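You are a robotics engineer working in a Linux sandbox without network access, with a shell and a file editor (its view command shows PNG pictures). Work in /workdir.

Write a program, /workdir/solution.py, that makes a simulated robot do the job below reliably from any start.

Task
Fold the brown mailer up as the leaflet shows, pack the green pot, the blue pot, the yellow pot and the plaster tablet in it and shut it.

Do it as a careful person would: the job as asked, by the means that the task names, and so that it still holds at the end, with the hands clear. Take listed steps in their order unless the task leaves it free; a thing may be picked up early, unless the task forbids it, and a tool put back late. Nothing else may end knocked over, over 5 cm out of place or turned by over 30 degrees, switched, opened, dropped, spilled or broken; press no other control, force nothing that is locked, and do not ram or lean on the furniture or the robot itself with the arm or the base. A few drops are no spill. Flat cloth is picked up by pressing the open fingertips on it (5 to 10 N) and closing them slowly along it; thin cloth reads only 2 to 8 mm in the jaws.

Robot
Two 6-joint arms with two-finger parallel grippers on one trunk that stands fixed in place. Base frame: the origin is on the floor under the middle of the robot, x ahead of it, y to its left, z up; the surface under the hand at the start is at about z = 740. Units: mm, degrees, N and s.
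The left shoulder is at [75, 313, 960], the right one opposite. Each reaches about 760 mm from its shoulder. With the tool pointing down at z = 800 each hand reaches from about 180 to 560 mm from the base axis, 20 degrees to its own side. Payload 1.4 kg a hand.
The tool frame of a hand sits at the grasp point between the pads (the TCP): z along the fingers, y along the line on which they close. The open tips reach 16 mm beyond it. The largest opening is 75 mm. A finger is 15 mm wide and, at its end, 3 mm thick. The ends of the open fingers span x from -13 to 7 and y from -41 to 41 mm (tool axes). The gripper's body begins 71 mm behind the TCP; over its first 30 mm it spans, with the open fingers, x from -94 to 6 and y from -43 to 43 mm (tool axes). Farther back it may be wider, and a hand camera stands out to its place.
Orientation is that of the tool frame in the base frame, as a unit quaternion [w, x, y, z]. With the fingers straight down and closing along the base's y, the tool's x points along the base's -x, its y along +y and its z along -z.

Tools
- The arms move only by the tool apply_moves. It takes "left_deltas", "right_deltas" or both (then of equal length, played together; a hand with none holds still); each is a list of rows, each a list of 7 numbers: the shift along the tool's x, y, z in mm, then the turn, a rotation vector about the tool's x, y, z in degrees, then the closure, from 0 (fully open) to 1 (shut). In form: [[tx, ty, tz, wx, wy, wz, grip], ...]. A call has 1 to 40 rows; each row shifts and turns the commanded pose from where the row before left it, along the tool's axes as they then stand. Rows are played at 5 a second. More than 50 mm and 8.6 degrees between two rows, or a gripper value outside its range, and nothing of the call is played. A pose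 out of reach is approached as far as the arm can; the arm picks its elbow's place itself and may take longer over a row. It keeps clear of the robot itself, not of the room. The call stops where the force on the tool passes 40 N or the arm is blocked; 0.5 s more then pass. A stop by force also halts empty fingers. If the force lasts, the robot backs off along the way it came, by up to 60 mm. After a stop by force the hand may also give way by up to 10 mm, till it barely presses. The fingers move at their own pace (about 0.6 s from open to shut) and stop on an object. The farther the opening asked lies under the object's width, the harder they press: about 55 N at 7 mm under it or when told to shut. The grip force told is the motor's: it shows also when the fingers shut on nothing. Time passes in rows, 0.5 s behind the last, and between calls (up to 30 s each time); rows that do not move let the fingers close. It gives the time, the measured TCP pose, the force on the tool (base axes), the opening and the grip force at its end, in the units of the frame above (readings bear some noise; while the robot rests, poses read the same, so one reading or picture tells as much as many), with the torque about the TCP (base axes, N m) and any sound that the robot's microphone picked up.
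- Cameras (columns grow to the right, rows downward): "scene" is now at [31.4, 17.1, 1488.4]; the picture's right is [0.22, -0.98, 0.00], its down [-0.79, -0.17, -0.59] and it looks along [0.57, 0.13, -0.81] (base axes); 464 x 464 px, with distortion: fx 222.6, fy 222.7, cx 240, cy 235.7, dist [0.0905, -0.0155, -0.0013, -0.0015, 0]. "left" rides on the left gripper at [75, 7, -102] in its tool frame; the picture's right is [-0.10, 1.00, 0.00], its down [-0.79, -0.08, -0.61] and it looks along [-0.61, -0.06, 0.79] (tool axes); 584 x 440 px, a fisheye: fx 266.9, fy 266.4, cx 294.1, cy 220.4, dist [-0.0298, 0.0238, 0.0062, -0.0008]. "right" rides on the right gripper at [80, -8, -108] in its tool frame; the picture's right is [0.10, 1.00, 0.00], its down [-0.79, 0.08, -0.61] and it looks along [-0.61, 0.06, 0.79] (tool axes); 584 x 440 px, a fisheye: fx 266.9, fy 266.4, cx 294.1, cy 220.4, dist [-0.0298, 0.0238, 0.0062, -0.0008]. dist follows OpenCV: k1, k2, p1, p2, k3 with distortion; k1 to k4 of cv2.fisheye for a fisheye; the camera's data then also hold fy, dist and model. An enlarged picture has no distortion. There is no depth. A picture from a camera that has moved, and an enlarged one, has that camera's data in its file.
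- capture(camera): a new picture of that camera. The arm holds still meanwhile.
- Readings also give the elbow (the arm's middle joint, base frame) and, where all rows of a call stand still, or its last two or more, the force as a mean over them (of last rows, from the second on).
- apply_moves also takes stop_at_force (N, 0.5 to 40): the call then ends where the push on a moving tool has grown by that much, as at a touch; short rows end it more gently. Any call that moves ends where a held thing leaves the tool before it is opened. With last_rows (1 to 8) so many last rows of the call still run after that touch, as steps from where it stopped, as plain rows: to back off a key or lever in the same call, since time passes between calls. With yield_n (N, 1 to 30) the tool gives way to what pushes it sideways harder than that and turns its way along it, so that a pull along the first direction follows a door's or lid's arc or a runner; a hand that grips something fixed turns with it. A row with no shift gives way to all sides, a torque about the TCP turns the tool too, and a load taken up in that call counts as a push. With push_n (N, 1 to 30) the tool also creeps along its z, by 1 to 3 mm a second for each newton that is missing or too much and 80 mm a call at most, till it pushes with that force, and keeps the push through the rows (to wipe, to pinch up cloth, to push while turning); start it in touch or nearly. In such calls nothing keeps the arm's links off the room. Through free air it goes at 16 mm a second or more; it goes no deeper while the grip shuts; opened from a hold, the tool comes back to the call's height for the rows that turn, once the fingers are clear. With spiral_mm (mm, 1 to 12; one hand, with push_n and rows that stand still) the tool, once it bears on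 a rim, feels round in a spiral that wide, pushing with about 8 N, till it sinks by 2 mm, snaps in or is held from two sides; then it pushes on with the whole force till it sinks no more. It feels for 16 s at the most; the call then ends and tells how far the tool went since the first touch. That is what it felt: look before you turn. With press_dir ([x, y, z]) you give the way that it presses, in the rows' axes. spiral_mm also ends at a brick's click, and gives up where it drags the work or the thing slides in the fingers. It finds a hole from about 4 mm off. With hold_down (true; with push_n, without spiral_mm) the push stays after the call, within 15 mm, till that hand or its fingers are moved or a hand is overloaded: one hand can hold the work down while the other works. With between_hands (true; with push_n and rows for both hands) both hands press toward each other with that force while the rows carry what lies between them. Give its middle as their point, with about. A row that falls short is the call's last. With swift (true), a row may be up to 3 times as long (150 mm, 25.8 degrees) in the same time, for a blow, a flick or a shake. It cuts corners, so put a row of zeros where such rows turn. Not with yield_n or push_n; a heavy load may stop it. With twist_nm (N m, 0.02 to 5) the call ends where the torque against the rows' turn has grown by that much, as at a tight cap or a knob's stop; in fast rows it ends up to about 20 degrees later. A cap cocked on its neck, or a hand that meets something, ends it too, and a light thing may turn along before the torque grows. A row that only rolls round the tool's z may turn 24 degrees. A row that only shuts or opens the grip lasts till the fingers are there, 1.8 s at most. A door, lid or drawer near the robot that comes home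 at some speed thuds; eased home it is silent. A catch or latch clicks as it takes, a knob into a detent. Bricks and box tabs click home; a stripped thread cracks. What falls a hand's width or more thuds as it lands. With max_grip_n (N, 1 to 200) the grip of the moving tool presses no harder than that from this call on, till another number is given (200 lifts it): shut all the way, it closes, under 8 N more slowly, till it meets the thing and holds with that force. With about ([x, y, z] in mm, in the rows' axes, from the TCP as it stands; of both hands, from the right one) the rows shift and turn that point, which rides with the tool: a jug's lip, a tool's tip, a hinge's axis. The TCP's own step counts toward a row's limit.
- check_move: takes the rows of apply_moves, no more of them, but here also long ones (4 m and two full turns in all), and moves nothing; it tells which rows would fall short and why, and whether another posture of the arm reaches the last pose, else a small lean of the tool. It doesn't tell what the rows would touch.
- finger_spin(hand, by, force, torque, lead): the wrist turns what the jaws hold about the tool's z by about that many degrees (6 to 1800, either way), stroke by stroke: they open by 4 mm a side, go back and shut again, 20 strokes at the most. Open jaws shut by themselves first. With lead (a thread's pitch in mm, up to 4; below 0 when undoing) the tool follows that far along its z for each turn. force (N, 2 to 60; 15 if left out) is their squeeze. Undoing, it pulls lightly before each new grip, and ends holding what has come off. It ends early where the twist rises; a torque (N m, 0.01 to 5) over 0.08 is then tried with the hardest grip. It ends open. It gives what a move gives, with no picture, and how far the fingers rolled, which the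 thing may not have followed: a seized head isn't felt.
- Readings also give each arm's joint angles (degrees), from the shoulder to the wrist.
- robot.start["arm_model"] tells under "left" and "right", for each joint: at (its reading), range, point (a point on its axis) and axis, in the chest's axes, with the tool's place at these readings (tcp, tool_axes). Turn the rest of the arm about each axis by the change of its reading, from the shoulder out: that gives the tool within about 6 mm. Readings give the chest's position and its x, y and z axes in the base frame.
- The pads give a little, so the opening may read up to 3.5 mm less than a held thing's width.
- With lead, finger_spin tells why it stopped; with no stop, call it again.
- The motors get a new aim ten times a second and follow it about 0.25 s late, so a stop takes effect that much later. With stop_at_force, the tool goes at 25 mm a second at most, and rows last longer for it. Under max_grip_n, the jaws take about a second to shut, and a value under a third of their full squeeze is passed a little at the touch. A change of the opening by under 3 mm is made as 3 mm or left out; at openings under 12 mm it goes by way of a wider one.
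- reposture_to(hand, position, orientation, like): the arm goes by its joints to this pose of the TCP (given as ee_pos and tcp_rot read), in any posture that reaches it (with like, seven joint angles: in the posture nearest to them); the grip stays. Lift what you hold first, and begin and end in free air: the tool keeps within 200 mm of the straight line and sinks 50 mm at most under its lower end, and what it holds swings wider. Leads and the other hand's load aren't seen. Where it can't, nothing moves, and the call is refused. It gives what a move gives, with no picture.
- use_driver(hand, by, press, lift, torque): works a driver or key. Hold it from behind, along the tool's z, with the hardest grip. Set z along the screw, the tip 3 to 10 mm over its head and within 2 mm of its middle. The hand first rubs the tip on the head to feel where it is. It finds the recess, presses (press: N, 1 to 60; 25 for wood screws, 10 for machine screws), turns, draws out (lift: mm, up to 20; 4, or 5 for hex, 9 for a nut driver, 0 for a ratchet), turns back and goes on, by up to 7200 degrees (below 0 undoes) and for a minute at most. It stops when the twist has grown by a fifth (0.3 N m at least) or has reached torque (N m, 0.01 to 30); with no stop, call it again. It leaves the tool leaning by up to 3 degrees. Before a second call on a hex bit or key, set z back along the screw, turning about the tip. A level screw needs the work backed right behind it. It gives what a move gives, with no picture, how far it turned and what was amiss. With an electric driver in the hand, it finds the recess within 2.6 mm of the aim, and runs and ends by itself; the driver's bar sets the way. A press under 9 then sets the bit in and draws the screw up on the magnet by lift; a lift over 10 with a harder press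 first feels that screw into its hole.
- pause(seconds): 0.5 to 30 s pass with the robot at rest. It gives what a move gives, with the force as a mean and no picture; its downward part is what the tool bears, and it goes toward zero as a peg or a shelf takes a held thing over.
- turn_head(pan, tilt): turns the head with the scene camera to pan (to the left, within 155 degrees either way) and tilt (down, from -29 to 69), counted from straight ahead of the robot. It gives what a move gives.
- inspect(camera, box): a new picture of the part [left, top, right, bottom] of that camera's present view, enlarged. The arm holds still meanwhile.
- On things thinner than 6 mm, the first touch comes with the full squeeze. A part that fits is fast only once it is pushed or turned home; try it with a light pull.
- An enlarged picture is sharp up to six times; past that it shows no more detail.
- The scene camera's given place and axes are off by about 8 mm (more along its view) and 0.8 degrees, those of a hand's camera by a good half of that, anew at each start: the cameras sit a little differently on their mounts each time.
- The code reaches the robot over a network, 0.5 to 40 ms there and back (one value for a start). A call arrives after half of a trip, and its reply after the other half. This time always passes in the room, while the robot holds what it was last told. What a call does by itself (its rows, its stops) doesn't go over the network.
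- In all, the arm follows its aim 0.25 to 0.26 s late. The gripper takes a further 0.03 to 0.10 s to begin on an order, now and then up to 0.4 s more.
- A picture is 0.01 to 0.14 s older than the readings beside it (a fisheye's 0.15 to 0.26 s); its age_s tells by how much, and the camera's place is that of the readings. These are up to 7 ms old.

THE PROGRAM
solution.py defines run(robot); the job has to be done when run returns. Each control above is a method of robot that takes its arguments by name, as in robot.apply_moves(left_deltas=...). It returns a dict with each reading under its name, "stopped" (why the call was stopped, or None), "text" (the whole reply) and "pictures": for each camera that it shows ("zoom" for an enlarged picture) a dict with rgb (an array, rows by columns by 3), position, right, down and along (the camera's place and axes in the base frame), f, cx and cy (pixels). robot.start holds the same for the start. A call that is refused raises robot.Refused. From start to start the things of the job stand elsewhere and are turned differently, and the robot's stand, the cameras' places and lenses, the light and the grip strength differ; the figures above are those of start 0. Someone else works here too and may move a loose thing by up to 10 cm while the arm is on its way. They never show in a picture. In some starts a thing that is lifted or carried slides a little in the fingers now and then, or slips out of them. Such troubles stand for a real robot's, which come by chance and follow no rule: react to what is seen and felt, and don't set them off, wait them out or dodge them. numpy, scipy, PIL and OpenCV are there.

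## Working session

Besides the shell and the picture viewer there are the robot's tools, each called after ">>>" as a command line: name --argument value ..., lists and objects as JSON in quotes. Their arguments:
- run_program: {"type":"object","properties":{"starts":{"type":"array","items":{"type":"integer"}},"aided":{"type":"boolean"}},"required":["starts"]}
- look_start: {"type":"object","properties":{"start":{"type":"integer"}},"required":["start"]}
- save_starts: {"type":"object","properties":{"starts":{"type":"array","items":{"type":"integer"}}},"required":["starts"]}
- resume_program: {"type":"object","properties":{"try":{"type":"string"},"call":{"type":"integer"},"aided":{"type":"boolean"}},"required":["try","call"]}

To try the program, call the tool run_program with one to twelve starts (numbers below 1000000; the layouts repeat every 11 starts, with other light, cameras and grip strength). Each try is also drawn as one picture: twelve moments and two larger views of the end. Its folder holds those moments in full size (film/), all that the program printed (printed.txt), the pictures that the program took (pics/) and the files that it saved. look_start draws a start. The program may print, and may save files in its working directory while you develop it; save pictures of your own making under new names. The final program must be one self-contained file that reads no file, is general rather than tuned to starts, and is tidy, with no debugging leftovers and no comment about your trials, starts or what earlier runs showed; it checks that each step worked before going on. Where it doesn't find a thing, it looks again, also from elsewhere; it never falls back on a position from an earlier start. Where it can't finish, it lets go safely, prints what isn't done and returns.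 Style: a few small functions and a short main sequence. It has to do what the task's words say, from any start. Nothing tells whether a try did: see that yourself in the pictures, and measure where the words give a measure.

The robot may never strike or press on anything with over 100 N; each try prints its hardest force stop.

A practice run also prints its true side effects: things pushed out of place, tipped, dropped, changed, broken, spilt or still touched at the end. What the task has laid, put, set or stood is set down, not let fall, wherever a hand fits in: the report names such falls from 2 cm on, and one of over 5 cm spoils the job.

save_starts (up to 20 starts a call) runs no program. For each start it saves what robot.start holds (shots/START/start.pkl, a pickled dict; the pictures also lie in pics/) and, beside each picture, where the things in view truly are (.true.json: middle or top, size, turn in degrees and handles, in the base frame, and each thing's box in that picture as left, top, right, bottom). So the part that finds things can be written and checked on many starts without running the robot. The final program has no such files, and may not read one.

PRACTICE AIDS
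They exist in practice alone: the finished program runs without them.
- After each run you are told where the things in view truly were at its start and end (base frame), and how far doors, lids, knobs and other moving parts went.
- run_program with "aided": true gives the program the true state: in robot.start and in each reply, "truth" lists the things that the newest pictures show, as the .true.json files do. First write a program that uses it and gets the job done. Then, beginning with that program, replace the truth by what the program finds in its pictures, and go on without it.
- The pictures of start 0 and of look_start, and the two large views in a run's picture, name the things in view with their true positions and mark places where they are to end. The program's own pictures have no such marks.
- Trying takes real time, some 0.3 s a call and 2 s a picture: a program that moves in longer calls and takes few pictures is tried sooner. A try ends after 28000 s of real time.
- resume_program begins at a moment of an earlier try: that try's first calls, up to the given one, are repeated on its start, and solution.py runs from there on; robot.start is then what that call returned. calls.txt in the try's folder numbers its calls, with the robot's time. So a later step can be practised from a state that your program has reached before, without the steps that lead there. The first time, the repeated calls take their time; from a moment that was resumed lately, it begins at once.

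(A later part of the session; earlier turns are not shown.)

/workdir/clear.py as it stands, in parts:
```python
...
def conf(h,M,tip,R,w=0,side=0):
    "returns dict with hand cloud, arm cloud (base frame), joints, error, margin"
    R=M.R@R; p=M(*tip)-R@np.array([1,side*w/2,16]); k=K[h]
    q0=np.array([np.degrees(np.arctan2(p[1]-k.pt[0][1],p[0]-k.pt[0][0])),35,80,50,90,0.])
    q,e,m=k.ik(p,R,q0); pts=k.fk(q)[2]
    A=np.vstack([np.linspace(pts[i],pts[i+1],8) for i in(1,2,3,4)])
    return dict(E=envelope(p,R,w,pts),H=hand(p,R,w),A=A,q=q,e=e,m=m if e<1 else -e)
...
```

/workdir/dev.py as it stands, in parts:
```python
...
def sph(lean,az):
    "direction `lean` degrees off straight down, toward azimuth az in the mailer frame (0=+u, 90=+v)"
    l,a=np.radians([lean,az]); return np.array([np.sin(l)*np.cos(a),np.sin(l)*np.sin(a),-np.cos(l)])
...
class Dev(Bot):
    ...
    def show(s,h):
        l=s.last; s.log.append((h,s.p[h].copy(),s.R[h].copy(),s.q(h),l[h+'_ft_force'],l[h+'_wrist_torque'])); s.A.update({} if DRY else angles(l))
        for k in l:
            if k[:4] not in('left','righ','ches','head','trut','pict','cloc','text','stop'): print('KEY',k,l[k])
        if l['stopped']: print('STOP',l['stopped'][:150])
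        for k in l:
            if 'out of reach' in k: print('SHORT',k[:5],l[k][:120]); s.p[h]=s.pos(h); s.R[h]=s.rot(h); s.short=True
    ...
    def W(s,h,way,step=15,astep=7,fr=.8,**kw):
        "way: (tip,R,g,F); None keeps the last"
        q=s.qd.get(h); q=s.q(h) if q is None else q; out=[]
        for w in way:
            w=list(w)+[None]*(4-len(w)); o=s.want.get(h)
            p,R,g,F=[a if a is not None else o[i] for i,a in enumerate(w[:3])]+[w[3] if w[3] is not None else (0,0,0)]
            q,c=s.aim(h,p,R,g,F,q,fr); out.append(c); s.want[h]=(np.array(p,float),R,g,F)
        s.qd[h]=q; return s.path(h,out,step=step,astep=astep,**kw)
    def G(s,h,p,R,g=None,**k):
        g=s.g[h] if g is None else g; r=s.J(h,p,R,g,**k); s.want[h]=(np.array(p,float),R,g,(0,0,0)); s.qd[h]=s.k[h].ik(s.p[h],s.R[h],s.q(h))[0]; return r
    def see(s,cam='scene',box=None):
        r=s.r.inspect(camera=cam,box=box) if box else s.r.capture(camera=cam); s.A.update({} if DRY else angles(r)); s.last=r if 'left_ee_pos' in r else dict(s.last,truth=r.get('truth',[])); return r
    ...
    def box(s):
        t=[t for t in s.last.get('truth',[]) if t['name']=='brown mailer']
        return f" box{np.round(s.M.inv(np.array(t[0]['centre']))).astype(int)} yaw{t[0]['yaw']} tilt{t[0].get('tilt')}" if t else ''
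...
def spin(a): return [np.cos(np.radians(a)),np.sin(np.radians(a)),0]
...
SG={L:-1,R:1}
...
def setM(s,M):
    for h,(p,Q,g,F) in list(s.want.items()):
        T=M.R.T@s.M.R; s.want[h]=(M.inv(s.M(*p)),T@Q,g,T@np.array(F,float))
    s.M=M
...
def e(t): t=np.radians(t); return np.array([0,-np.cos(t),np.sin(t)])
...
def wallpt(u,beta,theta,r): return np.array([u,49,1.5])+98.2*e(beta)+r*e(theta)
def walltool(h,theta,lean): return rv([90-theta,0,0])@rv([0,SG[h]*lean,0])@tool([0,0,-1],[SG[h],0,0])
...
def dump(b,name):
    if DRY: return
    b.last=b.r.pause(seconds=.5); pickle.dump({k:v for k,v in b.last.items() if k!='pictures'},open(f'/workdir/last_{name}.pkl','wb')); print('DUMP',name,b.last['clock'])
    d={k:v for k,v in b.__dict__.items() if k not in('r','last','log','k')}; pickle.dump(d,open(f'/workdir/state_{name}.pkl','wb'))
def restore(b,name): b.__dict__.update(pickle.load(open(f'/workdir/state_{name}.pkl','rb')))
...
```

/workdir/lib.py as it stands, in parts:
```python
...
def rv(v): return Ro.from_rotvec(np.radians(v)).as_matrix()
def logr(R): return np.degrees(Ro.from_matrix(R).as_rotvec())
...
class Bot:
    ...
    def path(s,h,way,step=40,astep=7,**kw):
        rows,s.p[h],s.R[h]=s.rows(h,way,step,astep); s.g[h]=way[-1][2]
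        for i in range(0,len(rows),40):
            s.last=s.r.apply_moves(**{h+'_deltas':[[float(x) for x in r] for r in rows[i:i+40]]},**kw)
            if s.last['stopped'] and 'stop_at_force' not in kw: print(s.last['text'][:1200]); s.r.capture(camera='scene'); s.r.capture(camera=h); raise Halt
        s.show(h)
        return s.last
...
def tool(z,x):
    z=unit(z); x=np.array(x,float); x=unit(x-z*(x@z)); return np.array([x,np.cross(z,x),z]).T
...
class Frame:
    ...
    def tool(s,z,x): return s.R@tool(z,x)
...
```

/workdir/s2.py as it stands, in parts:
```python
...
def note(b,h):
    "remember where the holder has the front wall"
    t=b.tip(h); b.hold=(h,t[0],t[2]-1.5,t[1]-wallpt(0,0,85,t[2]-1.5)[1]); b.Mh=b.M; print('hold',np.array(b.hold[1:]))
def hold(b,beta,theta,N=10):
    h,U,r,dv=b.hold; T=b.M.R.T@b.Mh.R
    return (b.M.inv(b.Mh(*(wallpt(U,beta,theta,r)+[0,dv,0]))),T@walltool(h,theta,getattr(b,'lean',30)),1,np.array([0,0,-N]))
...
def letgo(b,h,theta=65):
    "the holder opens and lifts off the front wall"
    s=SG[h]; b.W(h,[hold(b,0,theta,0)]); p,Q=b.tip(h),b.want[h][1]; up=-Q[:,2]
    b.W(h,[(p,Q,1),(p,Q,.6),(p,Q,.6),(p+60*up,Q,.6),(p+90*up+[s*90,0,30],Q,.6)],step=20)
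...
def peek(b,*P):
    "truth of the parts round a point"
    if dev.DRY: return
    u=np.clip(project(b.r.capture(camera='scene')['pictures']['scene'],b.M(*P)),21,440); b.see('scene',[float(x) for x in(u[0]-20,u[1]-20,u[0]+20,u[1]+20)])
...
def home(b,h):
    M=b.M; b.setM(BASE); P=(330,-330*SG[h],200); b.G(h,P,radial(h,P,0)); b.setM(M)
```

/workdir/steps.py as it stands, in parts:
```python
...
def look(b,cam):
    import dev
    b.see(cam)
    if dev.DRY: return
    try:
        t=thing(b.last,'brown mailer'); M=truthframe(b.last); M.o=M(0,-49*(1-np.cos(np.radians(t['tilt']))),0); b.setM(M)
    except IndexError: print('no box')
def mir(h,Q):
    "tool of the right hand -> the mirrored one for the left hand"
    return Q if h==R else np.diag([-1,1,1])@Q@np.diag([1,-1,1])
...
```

>>> resume_program --try "058_start0" --call 197 --aided true

```text
start 0: the program ran to its end; ended at 419 s after 61 calls; force stops 0; side effects: none; picture: runs/060_start0/film.png
truly, at the start (base frame, mm): brown mailer middle [416.0, 61.0, 741.0], turned -94.0 degrees; green pot middle [593.0, 257.0, 754.0], turned 108.0 degrees; brown mailer inside top [420.0, 60.0, 743.0], turned -94.0 degrees; blue pot middle [528.0, 335.0, 754.0], turned 101.0 degrees; yellow pot middle [586.0, -125.0, 754.0], turned 15.0 degrees; plaster tablet middle [559.0, -211.0, 750.0], turned -95.0 degrees; tall blue weir middle [500.0, -400.0, 784.0], turned -90.0 degrees; middle yellow weir middle [500.0, -440.0, 779.0], turned -90.0 degrees; trap lid middle [388.0, -595.0, 753.0], turned -90.0 degrees; low green weir middle [500.0, -360.0, 774.0], turned -90.0 degrees; trap tank middle [570.0, -609.0, 792.0], turned -90.0 degrees; brown mailer left inner wall middle [428.0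, 246.0, 741.0], turned to 0.0 degrees (shut 90.0, open 0.0); brown mailer right inner wall middle [404.0, -125.0, 741.0], turned to 0.0 degrees (shut 90.0, open 0.0); brown mailer left wall top middle [426.0, 218.0, 741.0], turned to 0.0 degrees (shut 90.0, open 0.0); plate middle [680.0, 690.0, 831.0], turned 90.0 degrees; brown mailer left front ear middle [351.0, 186.0, 741.0], turned to -0.0 degrees (shut 90.0, open 0.0)
truly, at the end (base frame, mm): brown mailer middle [437.0, -19.0, 741.0], turned -75.0 degrees; green pot middle [420.0, 41.0, 757.0], turned 55.0 degrees; brown mailer inside top [441.0, -18.0, 743.0], turned -75.0 degrees; blue pot middle [436.0, 1.0, 757.0], turned 31.0 degrees; yellow pot middle [441.0, -38.0, 757.0], turned 91.0 degrees; plaster tablet middle [455.0, -76.0, 753.0], turned 11.0 degrees; low green weir middle [500.0, -360.0, 774.0], turned -90.0 degrees; tall blue weir middle [500.0, -400.0, 784.0], turned -90.0 degrees; middle yellow weir middle [500.0, -440.0, 779.0], turned -90.0 degrees; brown mailer left lid wing middle [458.0, 101.0, 840.0], turned to 0.7 degrees (shut 90.0, open 0.0); brown mailer right wall top middle [463.0, -116.0, 793.0], turned to 80.7 degrees (shut 90.0, open 0.0); brown mailer right front ear middle [436.0, -123.0, 766.0], turned to 89.4 degrees (shut 90.0, open 0.0); brown mailer right lid wing middle [515.0, -112.0, 841.0], turned to 0.3 degrees (shut 90.0, open 0.0); brown mailer left wall top middle [411.0, 78.0, 793.0], turned to 80.5 degrees (shut 90.0, open 0.0); brown mailer right outer wall middle [464.0, -119.0, 767.0], turned to 89.5 degrees (shut 90.0, open 0.0); brown mailer right inner wall middle [462.0, -112.0, 769.0], turned to 98.3 degrees (shut 90.0, open 0.0)
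truly, parts that move: brown mailer left inner wall turns from 90 (shut) to 0 (open) degrees: 0 at the start, 0 to 98.6 on the way, 98.5 at the end; brown mailer right inner wall turns from 90 (shut) to 0 (open) degrees: 0 at the start, 0 to 99 on the way, 98.3 at the end; brown mailer left wall top turns from 90 (shut) to 0 (open) degrees: 0 at the start, 0 to 80.5 on the way, 80.5 at the end; brown mailer left front ear turns from 90 (shut) to 0 (open) degrees: -0 at the start, -0 to 89.4 on the way, 89.4 at the end; brown mailer right front ear turns from 90 (shut) to 0 (open) degrees: 90 at the start, 89.4 to 90 on the way, 89.4 at the end; brown mailer right outer wall turns from 90 (shut) to 0 (open) degrees: 90.5 at the start, 89.5 to 90.5 on the way, 89.5 at the end; brown mailer right wall top turns from 90 (shut) to 0 (open) degrees: 81.4 at the start, 80.7 to 81.4 on the way, 80.7 at the end; brown mailer left lid wing turns from 90 (shut) to 0 (open) degrees: 0.7 at the start, 0.7 to 0.7 on the way, 0.7 at the end
packed green pot 35.0 [(array([-63.,   2.,  17.]), 0)]  box[-1  2  1] yaw-78.0 tilt0
packed blue pot 34.9 [(array([-21.,   3.,  17.]), 0)]  box[-1  2  1] yaw-78.0 tilt0
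KEY the right forearm leant on something, up to 8 N 
KEY the right forearm leant on something, up to 5 N 
KEY the right forearm leant on something, up to 8 N 
KEY the right forearm leant on something, up to 7 N 
packed yellow pot 35.0 [(array([21.,  2., 17.]), 0)]  box[2 4 1] yaw-77.0 tilt0
KEY the right forearm leant on something, up to 8 N 
KEY the right forearm leant on something, up to 5 N 
KEY the right forearm leant on something, up to 7 N 
KEY the right forearm leant on something, up to 7 N 
packed plaster tablet 48.0 [(array([62.,  9., 13.]), 0)]  box[2 5 1] yaw-75.0 tilt0
DUMP packed 419.4
```

```bash
cd /workdir
grep -n pause runs/060_start0/calls.txt | tail -1
cat >> s2.py <<'EOF'
def lidsay(b,m=''):
    if dev.DRY: return
    peek(b,0,40,130); b.see('scene',[150,170,370,350]); print(m,{k:round(b.A.get(k,-99)) for k in('Rlid wing','Llid wing','lid','tuck flap','back','front')},b.box())
def grab(b,h,U=55,lean=25):
    "pinch the front wall of the made-up tray"
    s=SG[h]; b.side[h]=0; b.lean=lean; Q=walltool(h,86,lean); p=lambda r:wallpt(s*U,0,86,r)
    b.G(h,p(100)+[s*30,-30,60],Q,.7); look(b,h); b.W(h,[(p(90),),(p(60),),(p(24),)],step=20); b.W(h,[(p(24),None,1),(p(24),None,1,(0,0,-8))]); note(b,h)
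def wing(b,h,top=155,z=98,dwell=3):
    s=SG[h]; b.side[h]=0; c=np.array([91.7,55.5,z])
    def tip(a,r=29,off=3,F=0):
        d,t=np.array(spin(-a)),np.array(spin(-a-90)); m=np.array([s,1,1])
        Q=mir(h,rv([float(np.interp(a,(30,150),(0,32))),0,0])@tool(sph(48,180),spin(0)))
        return m*(c+r*d-off*t),Q,1,m*F*t
    p0,Q=tip(-35,33)[:2]
    b.G(h,p0+[s*70,0,60],Q,1); look(b,h); b.W(h,[(p0+[s*45,0,5],),(p0,)],step=20)
    b.W(h,[tip(-15,30)]+[tip(a,F=1.5) for a in range(0,91,15)],step=10); lidsay(b,'half')
    b.W(h,[tip(a,F=1.5) for a in(110,130,top-10)]+[tip(top,28,1,2)],step=10)
    b.last=b.r.pause(seconds=dwell); b.show(h); lidsay(b,'top')
    b.W(h,[tip(a,30,8) for a in(115,90,60)]+[(tip(50,30,10)[0]+[s*50,0,30],)],step=20); lidsay(b,'rest')
EOF
cat > solution.py <<'EOF'
import sys,os; sys.path.insert(0,'/workdir')
from s2 import *
import dev
def run(robot):
    b=Dev(robot); restore(b,'packed'); grab(b,L); wing(b,R); home(b,R); letgo(b,L,86); dump(b,'wingR')
    grab(b,R); wing(b,L); dump(b,'wings')
EOF
python3 dry.py packed
```

```text
258:258 419.4 s pause

cmd calls 4 time 8Traceback (most recent call last):
  File "/workdir/dry.py", line 67, in <module>
    with contextlib.redirect_stdout(out): runpy.run_path(sys.argv[2] if len(sys.argv)>2 else 'solution.py')['run'](f)
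                                          ~~~~~~~~~~~~~~~~~~~~~~~~~~~~~~~~~~~~~~~~~~~~~~~~~~~~~~~~~~~~~~~~~~~~~~~~^^^
  File "solution.py", line 5, in run
    b=Dev(robot); restore(b,'packed'); grab(b,L); wing(b,R); home(b,R); letgo(b,L,86); dump(b,'wingR')
                                                  ~~~~^^^^^
  File "/workdir/s2.py", line 110, in wing
    b.G(h,p0+[s*70,0,60],Q,1); look(b,h); b.W(h,[(p0+[s*45,0,5],),(p0,)],step=20)
    ~~~^^^^^^^^^^^^^^^^^^^^^^
  File "/workdir/dev.py", line 47, in G
    g=s.g[h] if g is None else g; r=s.J(h,p,R,g,**k); s.want[h]=(np.array(p,float),R,g,(0,0,0)); s.qd[h]=s.k[h].ik(s.p[h],s.R[h],s.q(h))[0]; return r
                                    ~~~^^^^^^^^^^^^^
  File "/workdir/dev.py", line 27, in J
    g=s.g[h] if g is None else g; return s.goj(h,*s.pose(h,p,R,g),**k)
                                         ~~~~~^^^^^^^^^^^^^^^^^^^^^^^^
  File "/workdir/lib.py", line 21, in goj
    assert e<1 and m>0,(q1,e,m)
           ^^^^^^^^^^^
AssertionError: (array([   2. ,   66.3,   22. ,   84.6,   43.5, -108.1]), np.float64(114.2600940719137), np.float64(3.3710052762260148))
```

```bash
cd /workdir; cat >> s2.py <<'EOF'
def carry(b,x,y,yaw,theta=86):
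    "the holder slides the box to a new place"
    h=b.hold[0]; b.setM(b.Mh); M0=b.Mh; y0=logr(M0.R)[2]; way=[]; n=int(max(np.hypot(x-M0.o[0],y-M0.o[1])/15,abs(yaw-y0)/6))+1
    for t in np.linspace(0,1,n+1):
        b.Mh=Frame(M0.o[0]+(x-M0.o[0])*t,M0.o[1]+(y-M0.o[1])*t,y0+(yaw-y0)*t); way.append(hold(b,0,theta,2))
    b.W(h,way+[hold(b,0,theta,8)],step=15); b.setM(b.Mh)
EOF
cat > t1.py <<'EOF'
from clear import *
from steps import mir
from dev import *
def margin(h,M,tip,Q):
    c=conf(h,M,tip,Q); return round(c['m']),c['q'].round()
for x0,y0,yaw in((410,0,-90),(410,20,-100),(450,20,-100),(410,-30,-100),(450,-30,-105)):
    M=Frame(x0,y0,yaw); print(x0,y0,yaw)
    for lean,vl in((48,0),(48,10),(40,10),(48,20)):
        Q=rv([vl,0,0])@tool(sph(lean,180),spin(0))
        print('  ',lean,vl,margin(R,M,(120,76,98),Q),margin(R,M,(165,76,103),Q))
EOF
python3 t1.py
```

```text
410 0 -90
   48 0 (41, array([ 10.,  39.,  88.,  42.,  43., -75.])) (34, array([  4.,  39.,  86.,  50.,  42., -84.]))
   48 10 (43, array([ 11.,  32., 101.,  26.,  45., -75.])) (34, array([  4.,  32., 100.,  34.,  43., -84.]))
   40 10 (45, array([ 14.,  31.,  99.,  29.,  54., -73.])) (37, array([  8.,  30.,  99.,  35.,  52., -81.]))
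   48 20 (43, array([ 11.,  27., 113.,  10.,  47., -75.])) (34, array([  5.,  26., 112.,  18.,  44., -84.]))
410 20 -100
   48 0 (45, array([ 12.,  29., 105.,  23.,  47., -58.])) (42, array([  6.,  27., 107.,  29.,  44., -67.]))
   48 10 (49, array([ 14.,  24., 116.,   9.,  51., -59.])) (46, array([  7.,  21., 118.,  15.,  48., -67.]))
   40 10 (57, array([ 17.,  24., 111.,  16.,  59., -58.])) (53, array([ 11.,  21., 114.,  20.,  56., -65.]))
   48 20 (50, array([ 16.,  20., 125.,  -5.,  55., -60.])) (47, array([  9.,  16., 128.,  -0.,  51., -67.]))
450 20 -100
   48 0 (44, array([ 11.,  37.,  92.,  29.,  46., -60.])) (42, array([  6.,  35.,  94.,  35.,  44., -67.]))
   48 10 (48, array([ 13.,  31., 104.,  14.,  50., -60.])) (45, array([  7.,  28., 106.,  19.,  47., -67.]))
   40 10 (57, array([ 16.,  31., 100.,  21.,  59., -60.])) (52, array([ 10.,  28., 103.,  24.,  56., -66.]))
   48 20 (52, array([ 14.,  27., 115.,  -1.,  54., -62.])) (48, array([  8.,  24., 117.,   4.,  50., -68.]))
410 -30 -100
   48 0 (42, array([  5.,  29., 105.,  30.,  44., -68.])) (41, array([ -1.,  28., 104.,  38.,  43., -77.]))
   48 10 (45, array([  6.,  23., 116.,  15.,  47., -68.])) (41, array([ -1.,  21., 116.,  23.,  44., -77.]))
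   40 10 (52, array([ 10.,  22., 113.,  20.,  56., -66.])) (44, array([  3.,  20., 114.,  26.,  53., -74.]))
   48 20 (48, array([  8.,  18., 126.,   0.,  50., -68.])) (41, array([ -0.,  16., 127.,   8.,  46., -77.]))
450 -30 -105
   48 0 (44, array([  5.,  32., 101.,  27.,  46., -62.])) (42, array([ -2.,  30., 102.,  34.,  44., -70.]))
   48 10 (47, array([  6.,  26., 112.,  12.,  49., -62.])) (44, array([ -1.,  24., 113.,  19.,  46., -70.]))
   40 10 (56, array([  9.,  26., 108.,  19.,  58., -62.])) (50, array([  3.,  23., 110.,  23.,  55., -68.]))
   48 20 (51, array([  7.,  22., 122.,  -2.,  53., -63.])) (47, array([  0.,  19., 124.,   3.,  49., -71.]))
```

```bash
cd /workdir; cat > solution.py <<'EOF'
import sys,os; sys.path.insert(0,'/workdir')
from s2 import *
import dev
def run(robot):
    b=Dev(robot); restore(b,'packed'); grab(b,L); carry(b,415,0,-95); wing(b,R); home(b,R); letgo(b,L,86); dump(b,'wingR')
    look(b,'scene'); grab(b,R); carry(b,415,0,-85); wing(b,L); dump(b,'wings')
EOF
python3 dry.py packed
```

```text
cmd calls 28 time 50

phys calls 28 time 48
```

>>> resume_program --try "060_start0" --call 258 --aided true

```text
start 0: the program ran to its end; ended at 481 s after 48 calls; force stops 0; side effects: post box front is still touched; picture: runs/061_start0/film.png
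truly, at the start (base frame, mm): brown mailer middle [416.0, 61.0, 741.0], turned -94.0 degrees; green pot middle [593.0, 257.0, 754.0], turned 108.0 degrees; brown mailer inside top [420.0, 60.0, 743.0], turned -94.0 degrees; blue pot middle [528.0, 335.0, 754.0], turned 101.0 degrees; yellow pot middle [586.0, -125.0, 754.0], turned 15.0 degrees; plaster tablet middle [559.0, -211.0, 750.0], turned -95.0 degrees; tall blue weir middle [500.0, -400.0, 784.0], turned -90.0 degrees; middle yellow weir middle [500.0, -440.0, 779.0], turned -90.0 degrees; trap lid middle [388.0, -595.0, 753.0], turned -90.0 degrees; low green weir middle [500.0, -360.0, 774.0], turned -90.0 degrees; trap tank middle [570.0, -609.0, 792.0], turned -90.0 degrees; brown mailer left inner wall middle [428.0, 246.0, 741.0], turned to 0.0 degrees (shut 90.0, open 0.0); brown mailer right inner wall middle [404.0, -125.0, 741.0], turned to 0.0 degrees (shut 90.0, open 0.0); brown mailer left wall top middle [426.0, 218.0, 741.0], turned to 0.0 degrees (shut 90.0, open 0.0); plate middle [680.0, 690.0, 831.0], turned 90.0 degrees; brown mailer left front ear middle [351.0, 186.0, 741.0], turned to -0.0 degrees (shut 90.0, open 0.0)
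truly, at the end (base frame, mm): brown mailer middle [398.0, -4.0, 741.0], turned -82.0 degrees; green pot middle [392.0, 57.0, 757.0], turned 49.0 degrees; brown mailer inside top [402.0, -3.0, 743.0], turned -82.0 degrees; blue pot middle [403.0, 14.0, 757.0], turned 21.0 degrees; yellow pot middle [401.0, -25.0, 757.0], turned 84.0 degrees; brown mailer right inner wall middle [412.0, -100.0, 769.0], turned to 98.4 degrees (shut 90.0, open 0.0); brown mailer right wall top middle [412.0, -103.0, 793.0], turned to 80.6 degrees (shut 90.0, open 0.0); brown mailer right outer wall middle [413.0, -107.0, 767.0], turned to 89.5 degrees (shut 90.0, open 0.0); brown mailer front wall middle [350.0, -11.0, 767.0], turned to 89.9 degrees (shut 90.0, open 0.0); brown mailer left lid wing middle [429.0, 112.0, 840.0], turned to 0.4 degrees (shut 90.0, open 0.0); brown mailer back wall middle [446.0, 3.0, 767.0], turned to 91.0 degrees (shut 90.0, open 0.0); brown mailer right lid wing middle [459.0, -107.0, 841.0], turned to 0.9 degrees (shut 90.0, open 0.0); brown mailer left wall top middle [384.0, 95.0, 793.0], turned to 80.7 degrees (shut 90.0, open 0.0); brown mailer lid middle [444.0, 2.0, 840.0], turned to 0.8 degrees (shut 90.0, open 0.0); brown mailer left outer wall middle [384.0, 98.0, 767.0], turned to 89.5 degrees (shut 90.0, open 0.0); brown mailer left inner wall middle [385.0, 91.0, 769.0], turned to 98.4 degrees (shut 90.0, open 0.0)
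truly, parts that move: brown mailer left inner wall turns from 90 (shut) to 0 (open) degrees: 0 at the start, 0 to 98.6 on the way, 98.4 at the end; brown mailer right inner wall turns from 90 (shut) to 0 (open) degrees: 0 at the start, 0 to 99 on the way, 98.4 at the end; brown mailer left wall top turns from 90 (shut) to 0 (open) degrees: 0 at the start, 0 to 80.7 on the way, 80.7 at the end; brown mailer left front ear turns from 90 (shut) to 0 (open) degrees: -0 at the start, -0 to 89.4 on the way, 89.4 at the end; brown mailer right front ear turns from 90 (shut) to 0 (open) degrees: 90 at the start, 89.4 to 90 on the way, 89.4 at the end; brown mailer right outer wall turns from 90 (shut) to 0 (open) degrees: 90.5 at the start, 89.5 to 90.5 on the way, 89.5 at the end; brown mailer right wall top turns from 90 (shut) to 0 (open) degrees: 81.4 at the start, 80.6 to 81.4 on the way, 80.6 at the end; brown mailer left lid wing turns from 90 (shut) to 0 (open) degrees: 0.7 at the start, 0.4 to 9.7 on the way, 0.4 at the end
hold [-56.2  20.9  -1.7]
half {'Rlid wing': 7, 'Llid wing': 1, 'lid': 8, 'tuck flap': 1, 'back': 92, 'front': 90}  box[-1 -2  5] yaw-97.0 tilt4
top {'Rlid wing': 3, 'Llid wing': 1, 'lid': 7, 'tuck flap': 1, 'back': 92, 'front': 87}  box[-8  1  2] yaw-95.0 tilt0
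rest {'Rlid wing': 1, 'Llid wing': 1, 'lid': 1, 'tuck flap': 1, 'back': 91, 'front': 89}  box[-8 -1  3] yaw-96.0 tilt2
DUMP wingR 455.6
hold [55.8 24.3 -0.7]
half {'Rlid wing': 1, 'Llid wing': 10, 'lid': 10, 'tuck flap': 1, 'back': 90, 'front': 91}  box[ 0 -1  3] yaw-81.0 tilt1
top {'Rlid wing': 1, 'Llid wing': 6, 'lid': 5, 'tuck flap': 1, 'back': 92, 'front': 90}  box[6 3 1] yaw-84.0 tilt0
rest {'Rlid wing': 1, 'Llid wing': 0, 'lid': 1, 'tuck flap': 1, 'back': 91, 'front': 90}  box[5 0 1] yaw-82.0 tilt0
DUMP wings 481.4
```

```bash
cd /workdir; python3 - <<'EOF'
s=open('s2.py').read()
a=s.index('def wing'); e=s.index('def carry')
s=s[:a]+'''def wing(b,h,top=155,z=96,dwell=3):
    s=SG[h]; b.side[h]=0
    def tip(a,r=30,off=3,F=0):
        d,t=np.array(spin(-a)),np.array(spin(-a-90)); m=np.array([s,1,1]); c=np.array([91.7,np.interp(a,(-15,10,50,100,150),(55,30,32,48,60)),z])
        Q=mir(h,rv([float(np.interp(a,(30,150),(0,32))),0,0])@tool(sph(48,180),spin(0)))
        return m*(c+r*d-off*t),Q,1,m*F*t
    p0,Q=tip(-35,33)[:2]
    b.G(h,p0+[s*70,0,60],Q,1); look(b,h); b.W(h,[(p0+[s*45,0,5],),(p0,)],step=20)
    b.W(h,[tip(-15,30)]+[tip(a,F=3) for a in(0,15,30)],step=10); lidsay(b,b.tip(h))
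    b.W(h,[tip(a,F=3) for a in(45,60,75,90)],step=10); lidsay(b,b.tip(h))
    b.W(h,[tip(a,F=3) for a in(110,130,top-10)]+[tip(top,28,1,3)],step=10)
    b.last=b.r.pause(seconds=dwell); b.show(h); lidsay(b,b.tip(h))
    b.W(h,[tip(a,30,8) for a in(115,90,70)]+[(tip(70,30,10)[0]+[s*50,0,30],)],step=20); lidsay(b,'rest')
'''+s[e:]
open('s2.py','w').write(s)
EOF
```

```text
(no output)
```

>>> resume_program --try "060_start0" --call 258 --aided true

```text
start 0: the program ran to its end; ended at 485 s after 56 calls; force stops 0; side effects: post box front is still touched; picture: runs/062_start0/film.png
truly, at the start (base frame, mm): brown mailer middle [416.0, 61.0, 741.0], turned -94.0 degrees; green pot middle [593.0, 257.0, 754.0], turned 108.0 degrees; brown mailer inside top [420.0, 60.0, 743.0], turned -94.0 degrees; blue pot middle [528.0, 335.0, 754.0], turned 101.0 degrees; yellow pot middle [586.0, -125.0, 754.0], turned 15.0 degrees; plaster tablet middle [559.0, -211.0, 750.0], turned -95.0 degrees; tall blue weir middle [500.0, -400.0, 784.0], turned -90.0 degrees; middle yellow weir middle [500.0, -440.0, 779.0], turned -90.0 degrees; trap lid middle [388.0, -595.0, 753.0], turned -90.0 degrees; low green weir middle [500.0, -360.0, 774.0], turned -90.0 degrees; trap tank middle [570.0, -609.0, 792.0], turned -90.0 degrees; brown mailer left inner wall middle [428.0, 246.0, 741.0], turned to 0.0 degrees (shut 90.0, open 0.0); brown mailer right inner wall middle [404.0, -125.0, 741.0], turned to 0.0 degrees (shut 90.0, open 0.0); brown mailer left wall top middle [426.0, 218.0, 741.0], turned to 0.0 degrees (shut 90.0, open 0.0); plate middle [680.0, 690.0, 831.0], turned 90.0 degrees; brown mailer left front ear middle [351.0, 186.0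, 741.0], turned to -0.0 degrees (shut 90.0, open 0.0)
truly, at the end (base frame, mm): brown mailer middle [399.0, 0.0, 742.0], turned -83.0 degrees; green pot middle [391.0, 62.0, 757.0], turned 45.0 degrees; brown mailer inside top [403.0, 0.0, 743.0], turned -83.0 degrees; blue pot middle [399.0, 21.0, 757.0], turned 27.0 degrees; yellow pot middle [400.0, -21.0, 757.0], turned 83.0 degrees; brown mailer right inner wall middle [411.0, -96.0, 769.0], turned to 98.4 degrees (shut 90.0, open 0.0); brown mailer right wall top middle [411.0, -100.0, 793.0], turned to 80.6 degrees (shut 90.0, open 0.0); brown mailer right outer wall middle [411.0, -103.0, 767.0], turned to 89.5 degrees (shut 90.0, open 0.0); brown mailer front wall middle [350.0, -6.0, 767.0], turned to 89.1 degrees (shut 90.0, open 0.0); brown mailer left lid wing middle [421.0, 96.0, 841.0], turned to 87.0 degrees (shut 90.0, open 0.0); brown mailer left wall top middle [387.0, 99.0, 793.0], turned to 80.8 degrees (shut 90.0, open 0.0); brown mailer back wall middle [448.0, 6.0, 767.0], turned to 89.2 degrees (shut 90.0, open 0.0); brown mailer right lid wing middle [464.0, -104.0, 841.0], turned to -0.4 degrees (shut 90.0, open 0.0); brown mailer left outer wall middle [387.0, 102.0, 767.0], turned to 89.5 degrees (shut 90.0, open 0.0); brown mailer left inner wall middle [388.0, 95.0, 769.0], turned to 98.3 degrees (shut 90.0, open 0.0); brown mailer left back ear middle [415.0, 102.0, 766.0], turned to 89.4 degrees (shut 90.0, open 0.0)
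truly, parts that move: brown mailer left inner wall turns from 90 (shut) to 0 (open) degrees: 0 at the start, 0 to 98.5 on the way, 98.3 at the end; brown mailer right inner wall turns from 90 (shut) to 0 (open) degrees: 0 at the start, 0 to 98.4 on the way, 98.4 at the end; brown mailer left wall top turns from 90 (shut) to 0 (open) degrees: 0 at the start, 0 to 80.8 on the way, 80.8 at the end; brown mailer left front ear turns from 90 (shut) to 0 (open) degrees: -0 at the start, -0 to -0 on the way, -0 at the end; brown mailer left lid wing turns from 90 (shut) to 0 (open) degrees: 0.7 at the start, 0.7 to 152.6 on the way, 87 at the end; brown mailer right wall top turns from 90 (shut) to 0 (open) degrees: 80.7 at the start, 80.6 to 80.7 on the way, 80.6 at the end; brown mailer right lid wing turns from 90 (shut) to 0 (open) degrees: 0.3 at the start, -0.4 to 12.6 on the way, -0.4 at the end; brown mailer right outer wall turns from 90 (shut) to 0 (open) degrees: 89.5 at the start, 89.5 to 89.5 on the way, 89.5 at the end
hold [-56.2  21.3  -0.4]
[120.1  18.   96.8] {'Rlid wing': 12, 'Llid wing': 1, 'lid': 0, 'tuck flap': 1, 'back': 92, 'front': 92}  box[ 1 -5  6] yaw-99.0 tilt5
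[ 87.4  28.4 113.3] {'Rlid wing': 6, 'Llid wing': 1, 'lid': 10, 'tuck flap': 1, 'back': 92, 'front': 91}  box[ 0 -5  5] yaw-99.0 tilt4
[ 77.   75.8 116.9] {'Rlid wing': 2, 'Llid wing': 1, 'lid': 2, 'tuck flap': 1, 'back': 92, 'front': 88}  box[-10   1   2] yaw-94.0 tilt0
rest {'Rlid wing': 0, 'Llid wing': 1, 'lid': 0, 'tuck flap': 1, 'back': 91, 'front': 89}  box[-9 -2  3] yaw-96.0 tilt2
DUMP wingR 457.2
hold [56.8 22.5 -2.4]
[-119.8   17.3   93.8] {'Rlid wing': 0, 'Llid wing': 33, 'lid': 0, 'tuck flap': 1, 'back': 92, 'front': 92}  box[-1 -3  3] yaw-80.0 tilt2
[-90.7  11.9  96.9] {'Rlid wing': 0, 'Llid wing': 97, 'lid': 1, 'tuck flap': 1, 'back': 91, 'front': 89}  box[0 0 2] yaw-81.0 tilt0
[-67.9  51.4  98.1] {'Rlid wing': 0, 'Llid wing': 152, 'lid': -5, 'tuck flap': 1, 'back': 91, 'front': 89}  box[3 4 1] yaw-83.0 tilt0
rest {'Rlid wing': 0, 'Llid wing': 87, 'lid': -5, 'tuck flap': 1, 'back': 89, 'front': 89}  box[3 4 2] yaw-83.0 tilt0
DUMP wings 485.4
```

```bash
cd /workdir
cat >> s2.py <<'EOF'
def wing2(b,h,top=158,lean=25,dwell=3):
    s=SG[h]; b.side[h]=0; m=np.array([s,1,1])
    Q=lambda a:mir(h,rv([0,0,-a])@tool(sph(lean,180),spin(180)))
    pt=lambda a,up=0,g=1:(m*(np.array([91.7,51,110])+20*np.array(spin(-a)))-up*Q(a)[:,2],Q(a),g)
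    b.G(h,*pt(0,90,.55)); look(b,h); b.W(h,[pt(0,45,.55),pt(0,0,.55)],step=20); b.W(h,[pt(0,0),pt(0,0)]); print(b.last[h+'_grip_width'])
    b.W(h,[pt(a) for a in np.linspace(0,top,12)],astep=8); b.last=b.r.pause(seconds=dwell); b.show(h); lidsay(b,b.tip(h))
    b.W(h,[pt(a) for a in np.linspace(top,92,6)]+[pt(92,0,.75),pt(92,0,.75),pt(92,50,.75),pt(92,100,.75)],step=25,astep=8); lidsay(b,'rest')
def flap(b,h,top=90,lean=35,U=45,dwell=3,back=12):
    s=SG[h]; b.side[h]=0
    def pt(a,up=0,g=1,N=0):
        Q=walltool(h,90-a,lean); return np.array([s*U,51+back*a/top,147])+8*e(90-a)-up*Q[:,2],Q,g,(0,0,-N)
    b.G(h,*pt(0,110,.55)[:3]); look(b,h); b.W(h,[pt(0,55,.55),pt(0,0,.55)],step=20); b.W(h,[pt(0,0),pt(0,0)]); print(b.last[h+'_grip_width'])
    b.W(h,[pt(a,N=3) for a in np.linspace(0,top,8)],astep=8); b.last=b.r.pause(seconds=dwell); b.show(h); lidsay(b,b.tip(h))
    b.W(h,[pt(a) for a in np.linspace(top,55,4)]+[pt(55,0,.75),pt(55,0,.75),pt(55,50,.75),pt(55,90,.75)],step=25,astep=8); lidsay(b,'rest')
EOF
cat > solution.py <<'EOF'
import sys,os; sys.path.insert(0,'/workdir')
from s2 import *
import dev
def run(robot):
    b=Dev(robot); restore(b,'packed'); grab(b,L,70,40); carry(b,410,0,-90); wing2(b,R); home(b,R); letgo(b,L,86); dump(b,'wingR')
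    look(b,'scene'); grab(b,R,70,40); carry(b,410,0,-90); wing2(b,L); dump(b,'wings'); flap(b,L); dump(b,'flap')
EOF
python3 dry.py packed
```

```text
cmd calls 9 time 16Traceback (most recent call last):
  File "/workdir/dry.py", line 67, in <module>
    with contextlib.redirect_stdout(out): runpy.run_path(sys.argv[2] if len(sys.argv)>2 else 'solution.py')['run'](f)
                                          ~~~~~~~~~~~~~~~~~~~~~~~~~~~~~~~~~~~~~~~~~~~~~~~~~~~~~~~~~~~~~~~~~~~~~~~~^^^
  File "solution.py", line 5, in run
    b=Dev(robot); restore(b,'packed'); grab(b,L,70,40); carry(b,410,0,-90); wing2(b,R); home(b,R); letgo(b,L,86); dump(b,'wingR')
                                                                            ~~~~~^^^^^
  File "/workdir/s2.py", line 127, in wing2
    b.W(h,[pt(a) for a in np.linspace(0,top,12)],astep=8); b.last=b.r.pause(seconds=dwell); b.show(h); lidsay(b,b.tip(h))
    ~~~^^^^^^^^^^^^^^^^^^^^^^^^^^^^^^^^^^^^^^^^^^^^^^^^^^
  File "/workdir/dev.py", line 44, in W
    q,c=s.aim(h,p,R,g,F,q,fr); out.append(c); s.want[h]=(np.array(p,float),R,g,F)
        ~~~~~^^^^^^^^^^^^^^^^
  File "/workdir/dev.py", line 33, in aim
    k=s.k[h]; P,Q,g=s.pose(h,p,R,g); q1,e,m=k.ik(P,Q,q); assert e<1 and m>0,(h,p,q1,e,m)
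                                                                ^^^^^^^^^^^
AssertionError: ('right', array([111.1,  46. , 110. ]), array([ 11.5,  27.3, 106.3,  34.9,  67.7, 118.2]), np.float64(0.0001721698391147698), np.float64(-0.15013840828066805))
```

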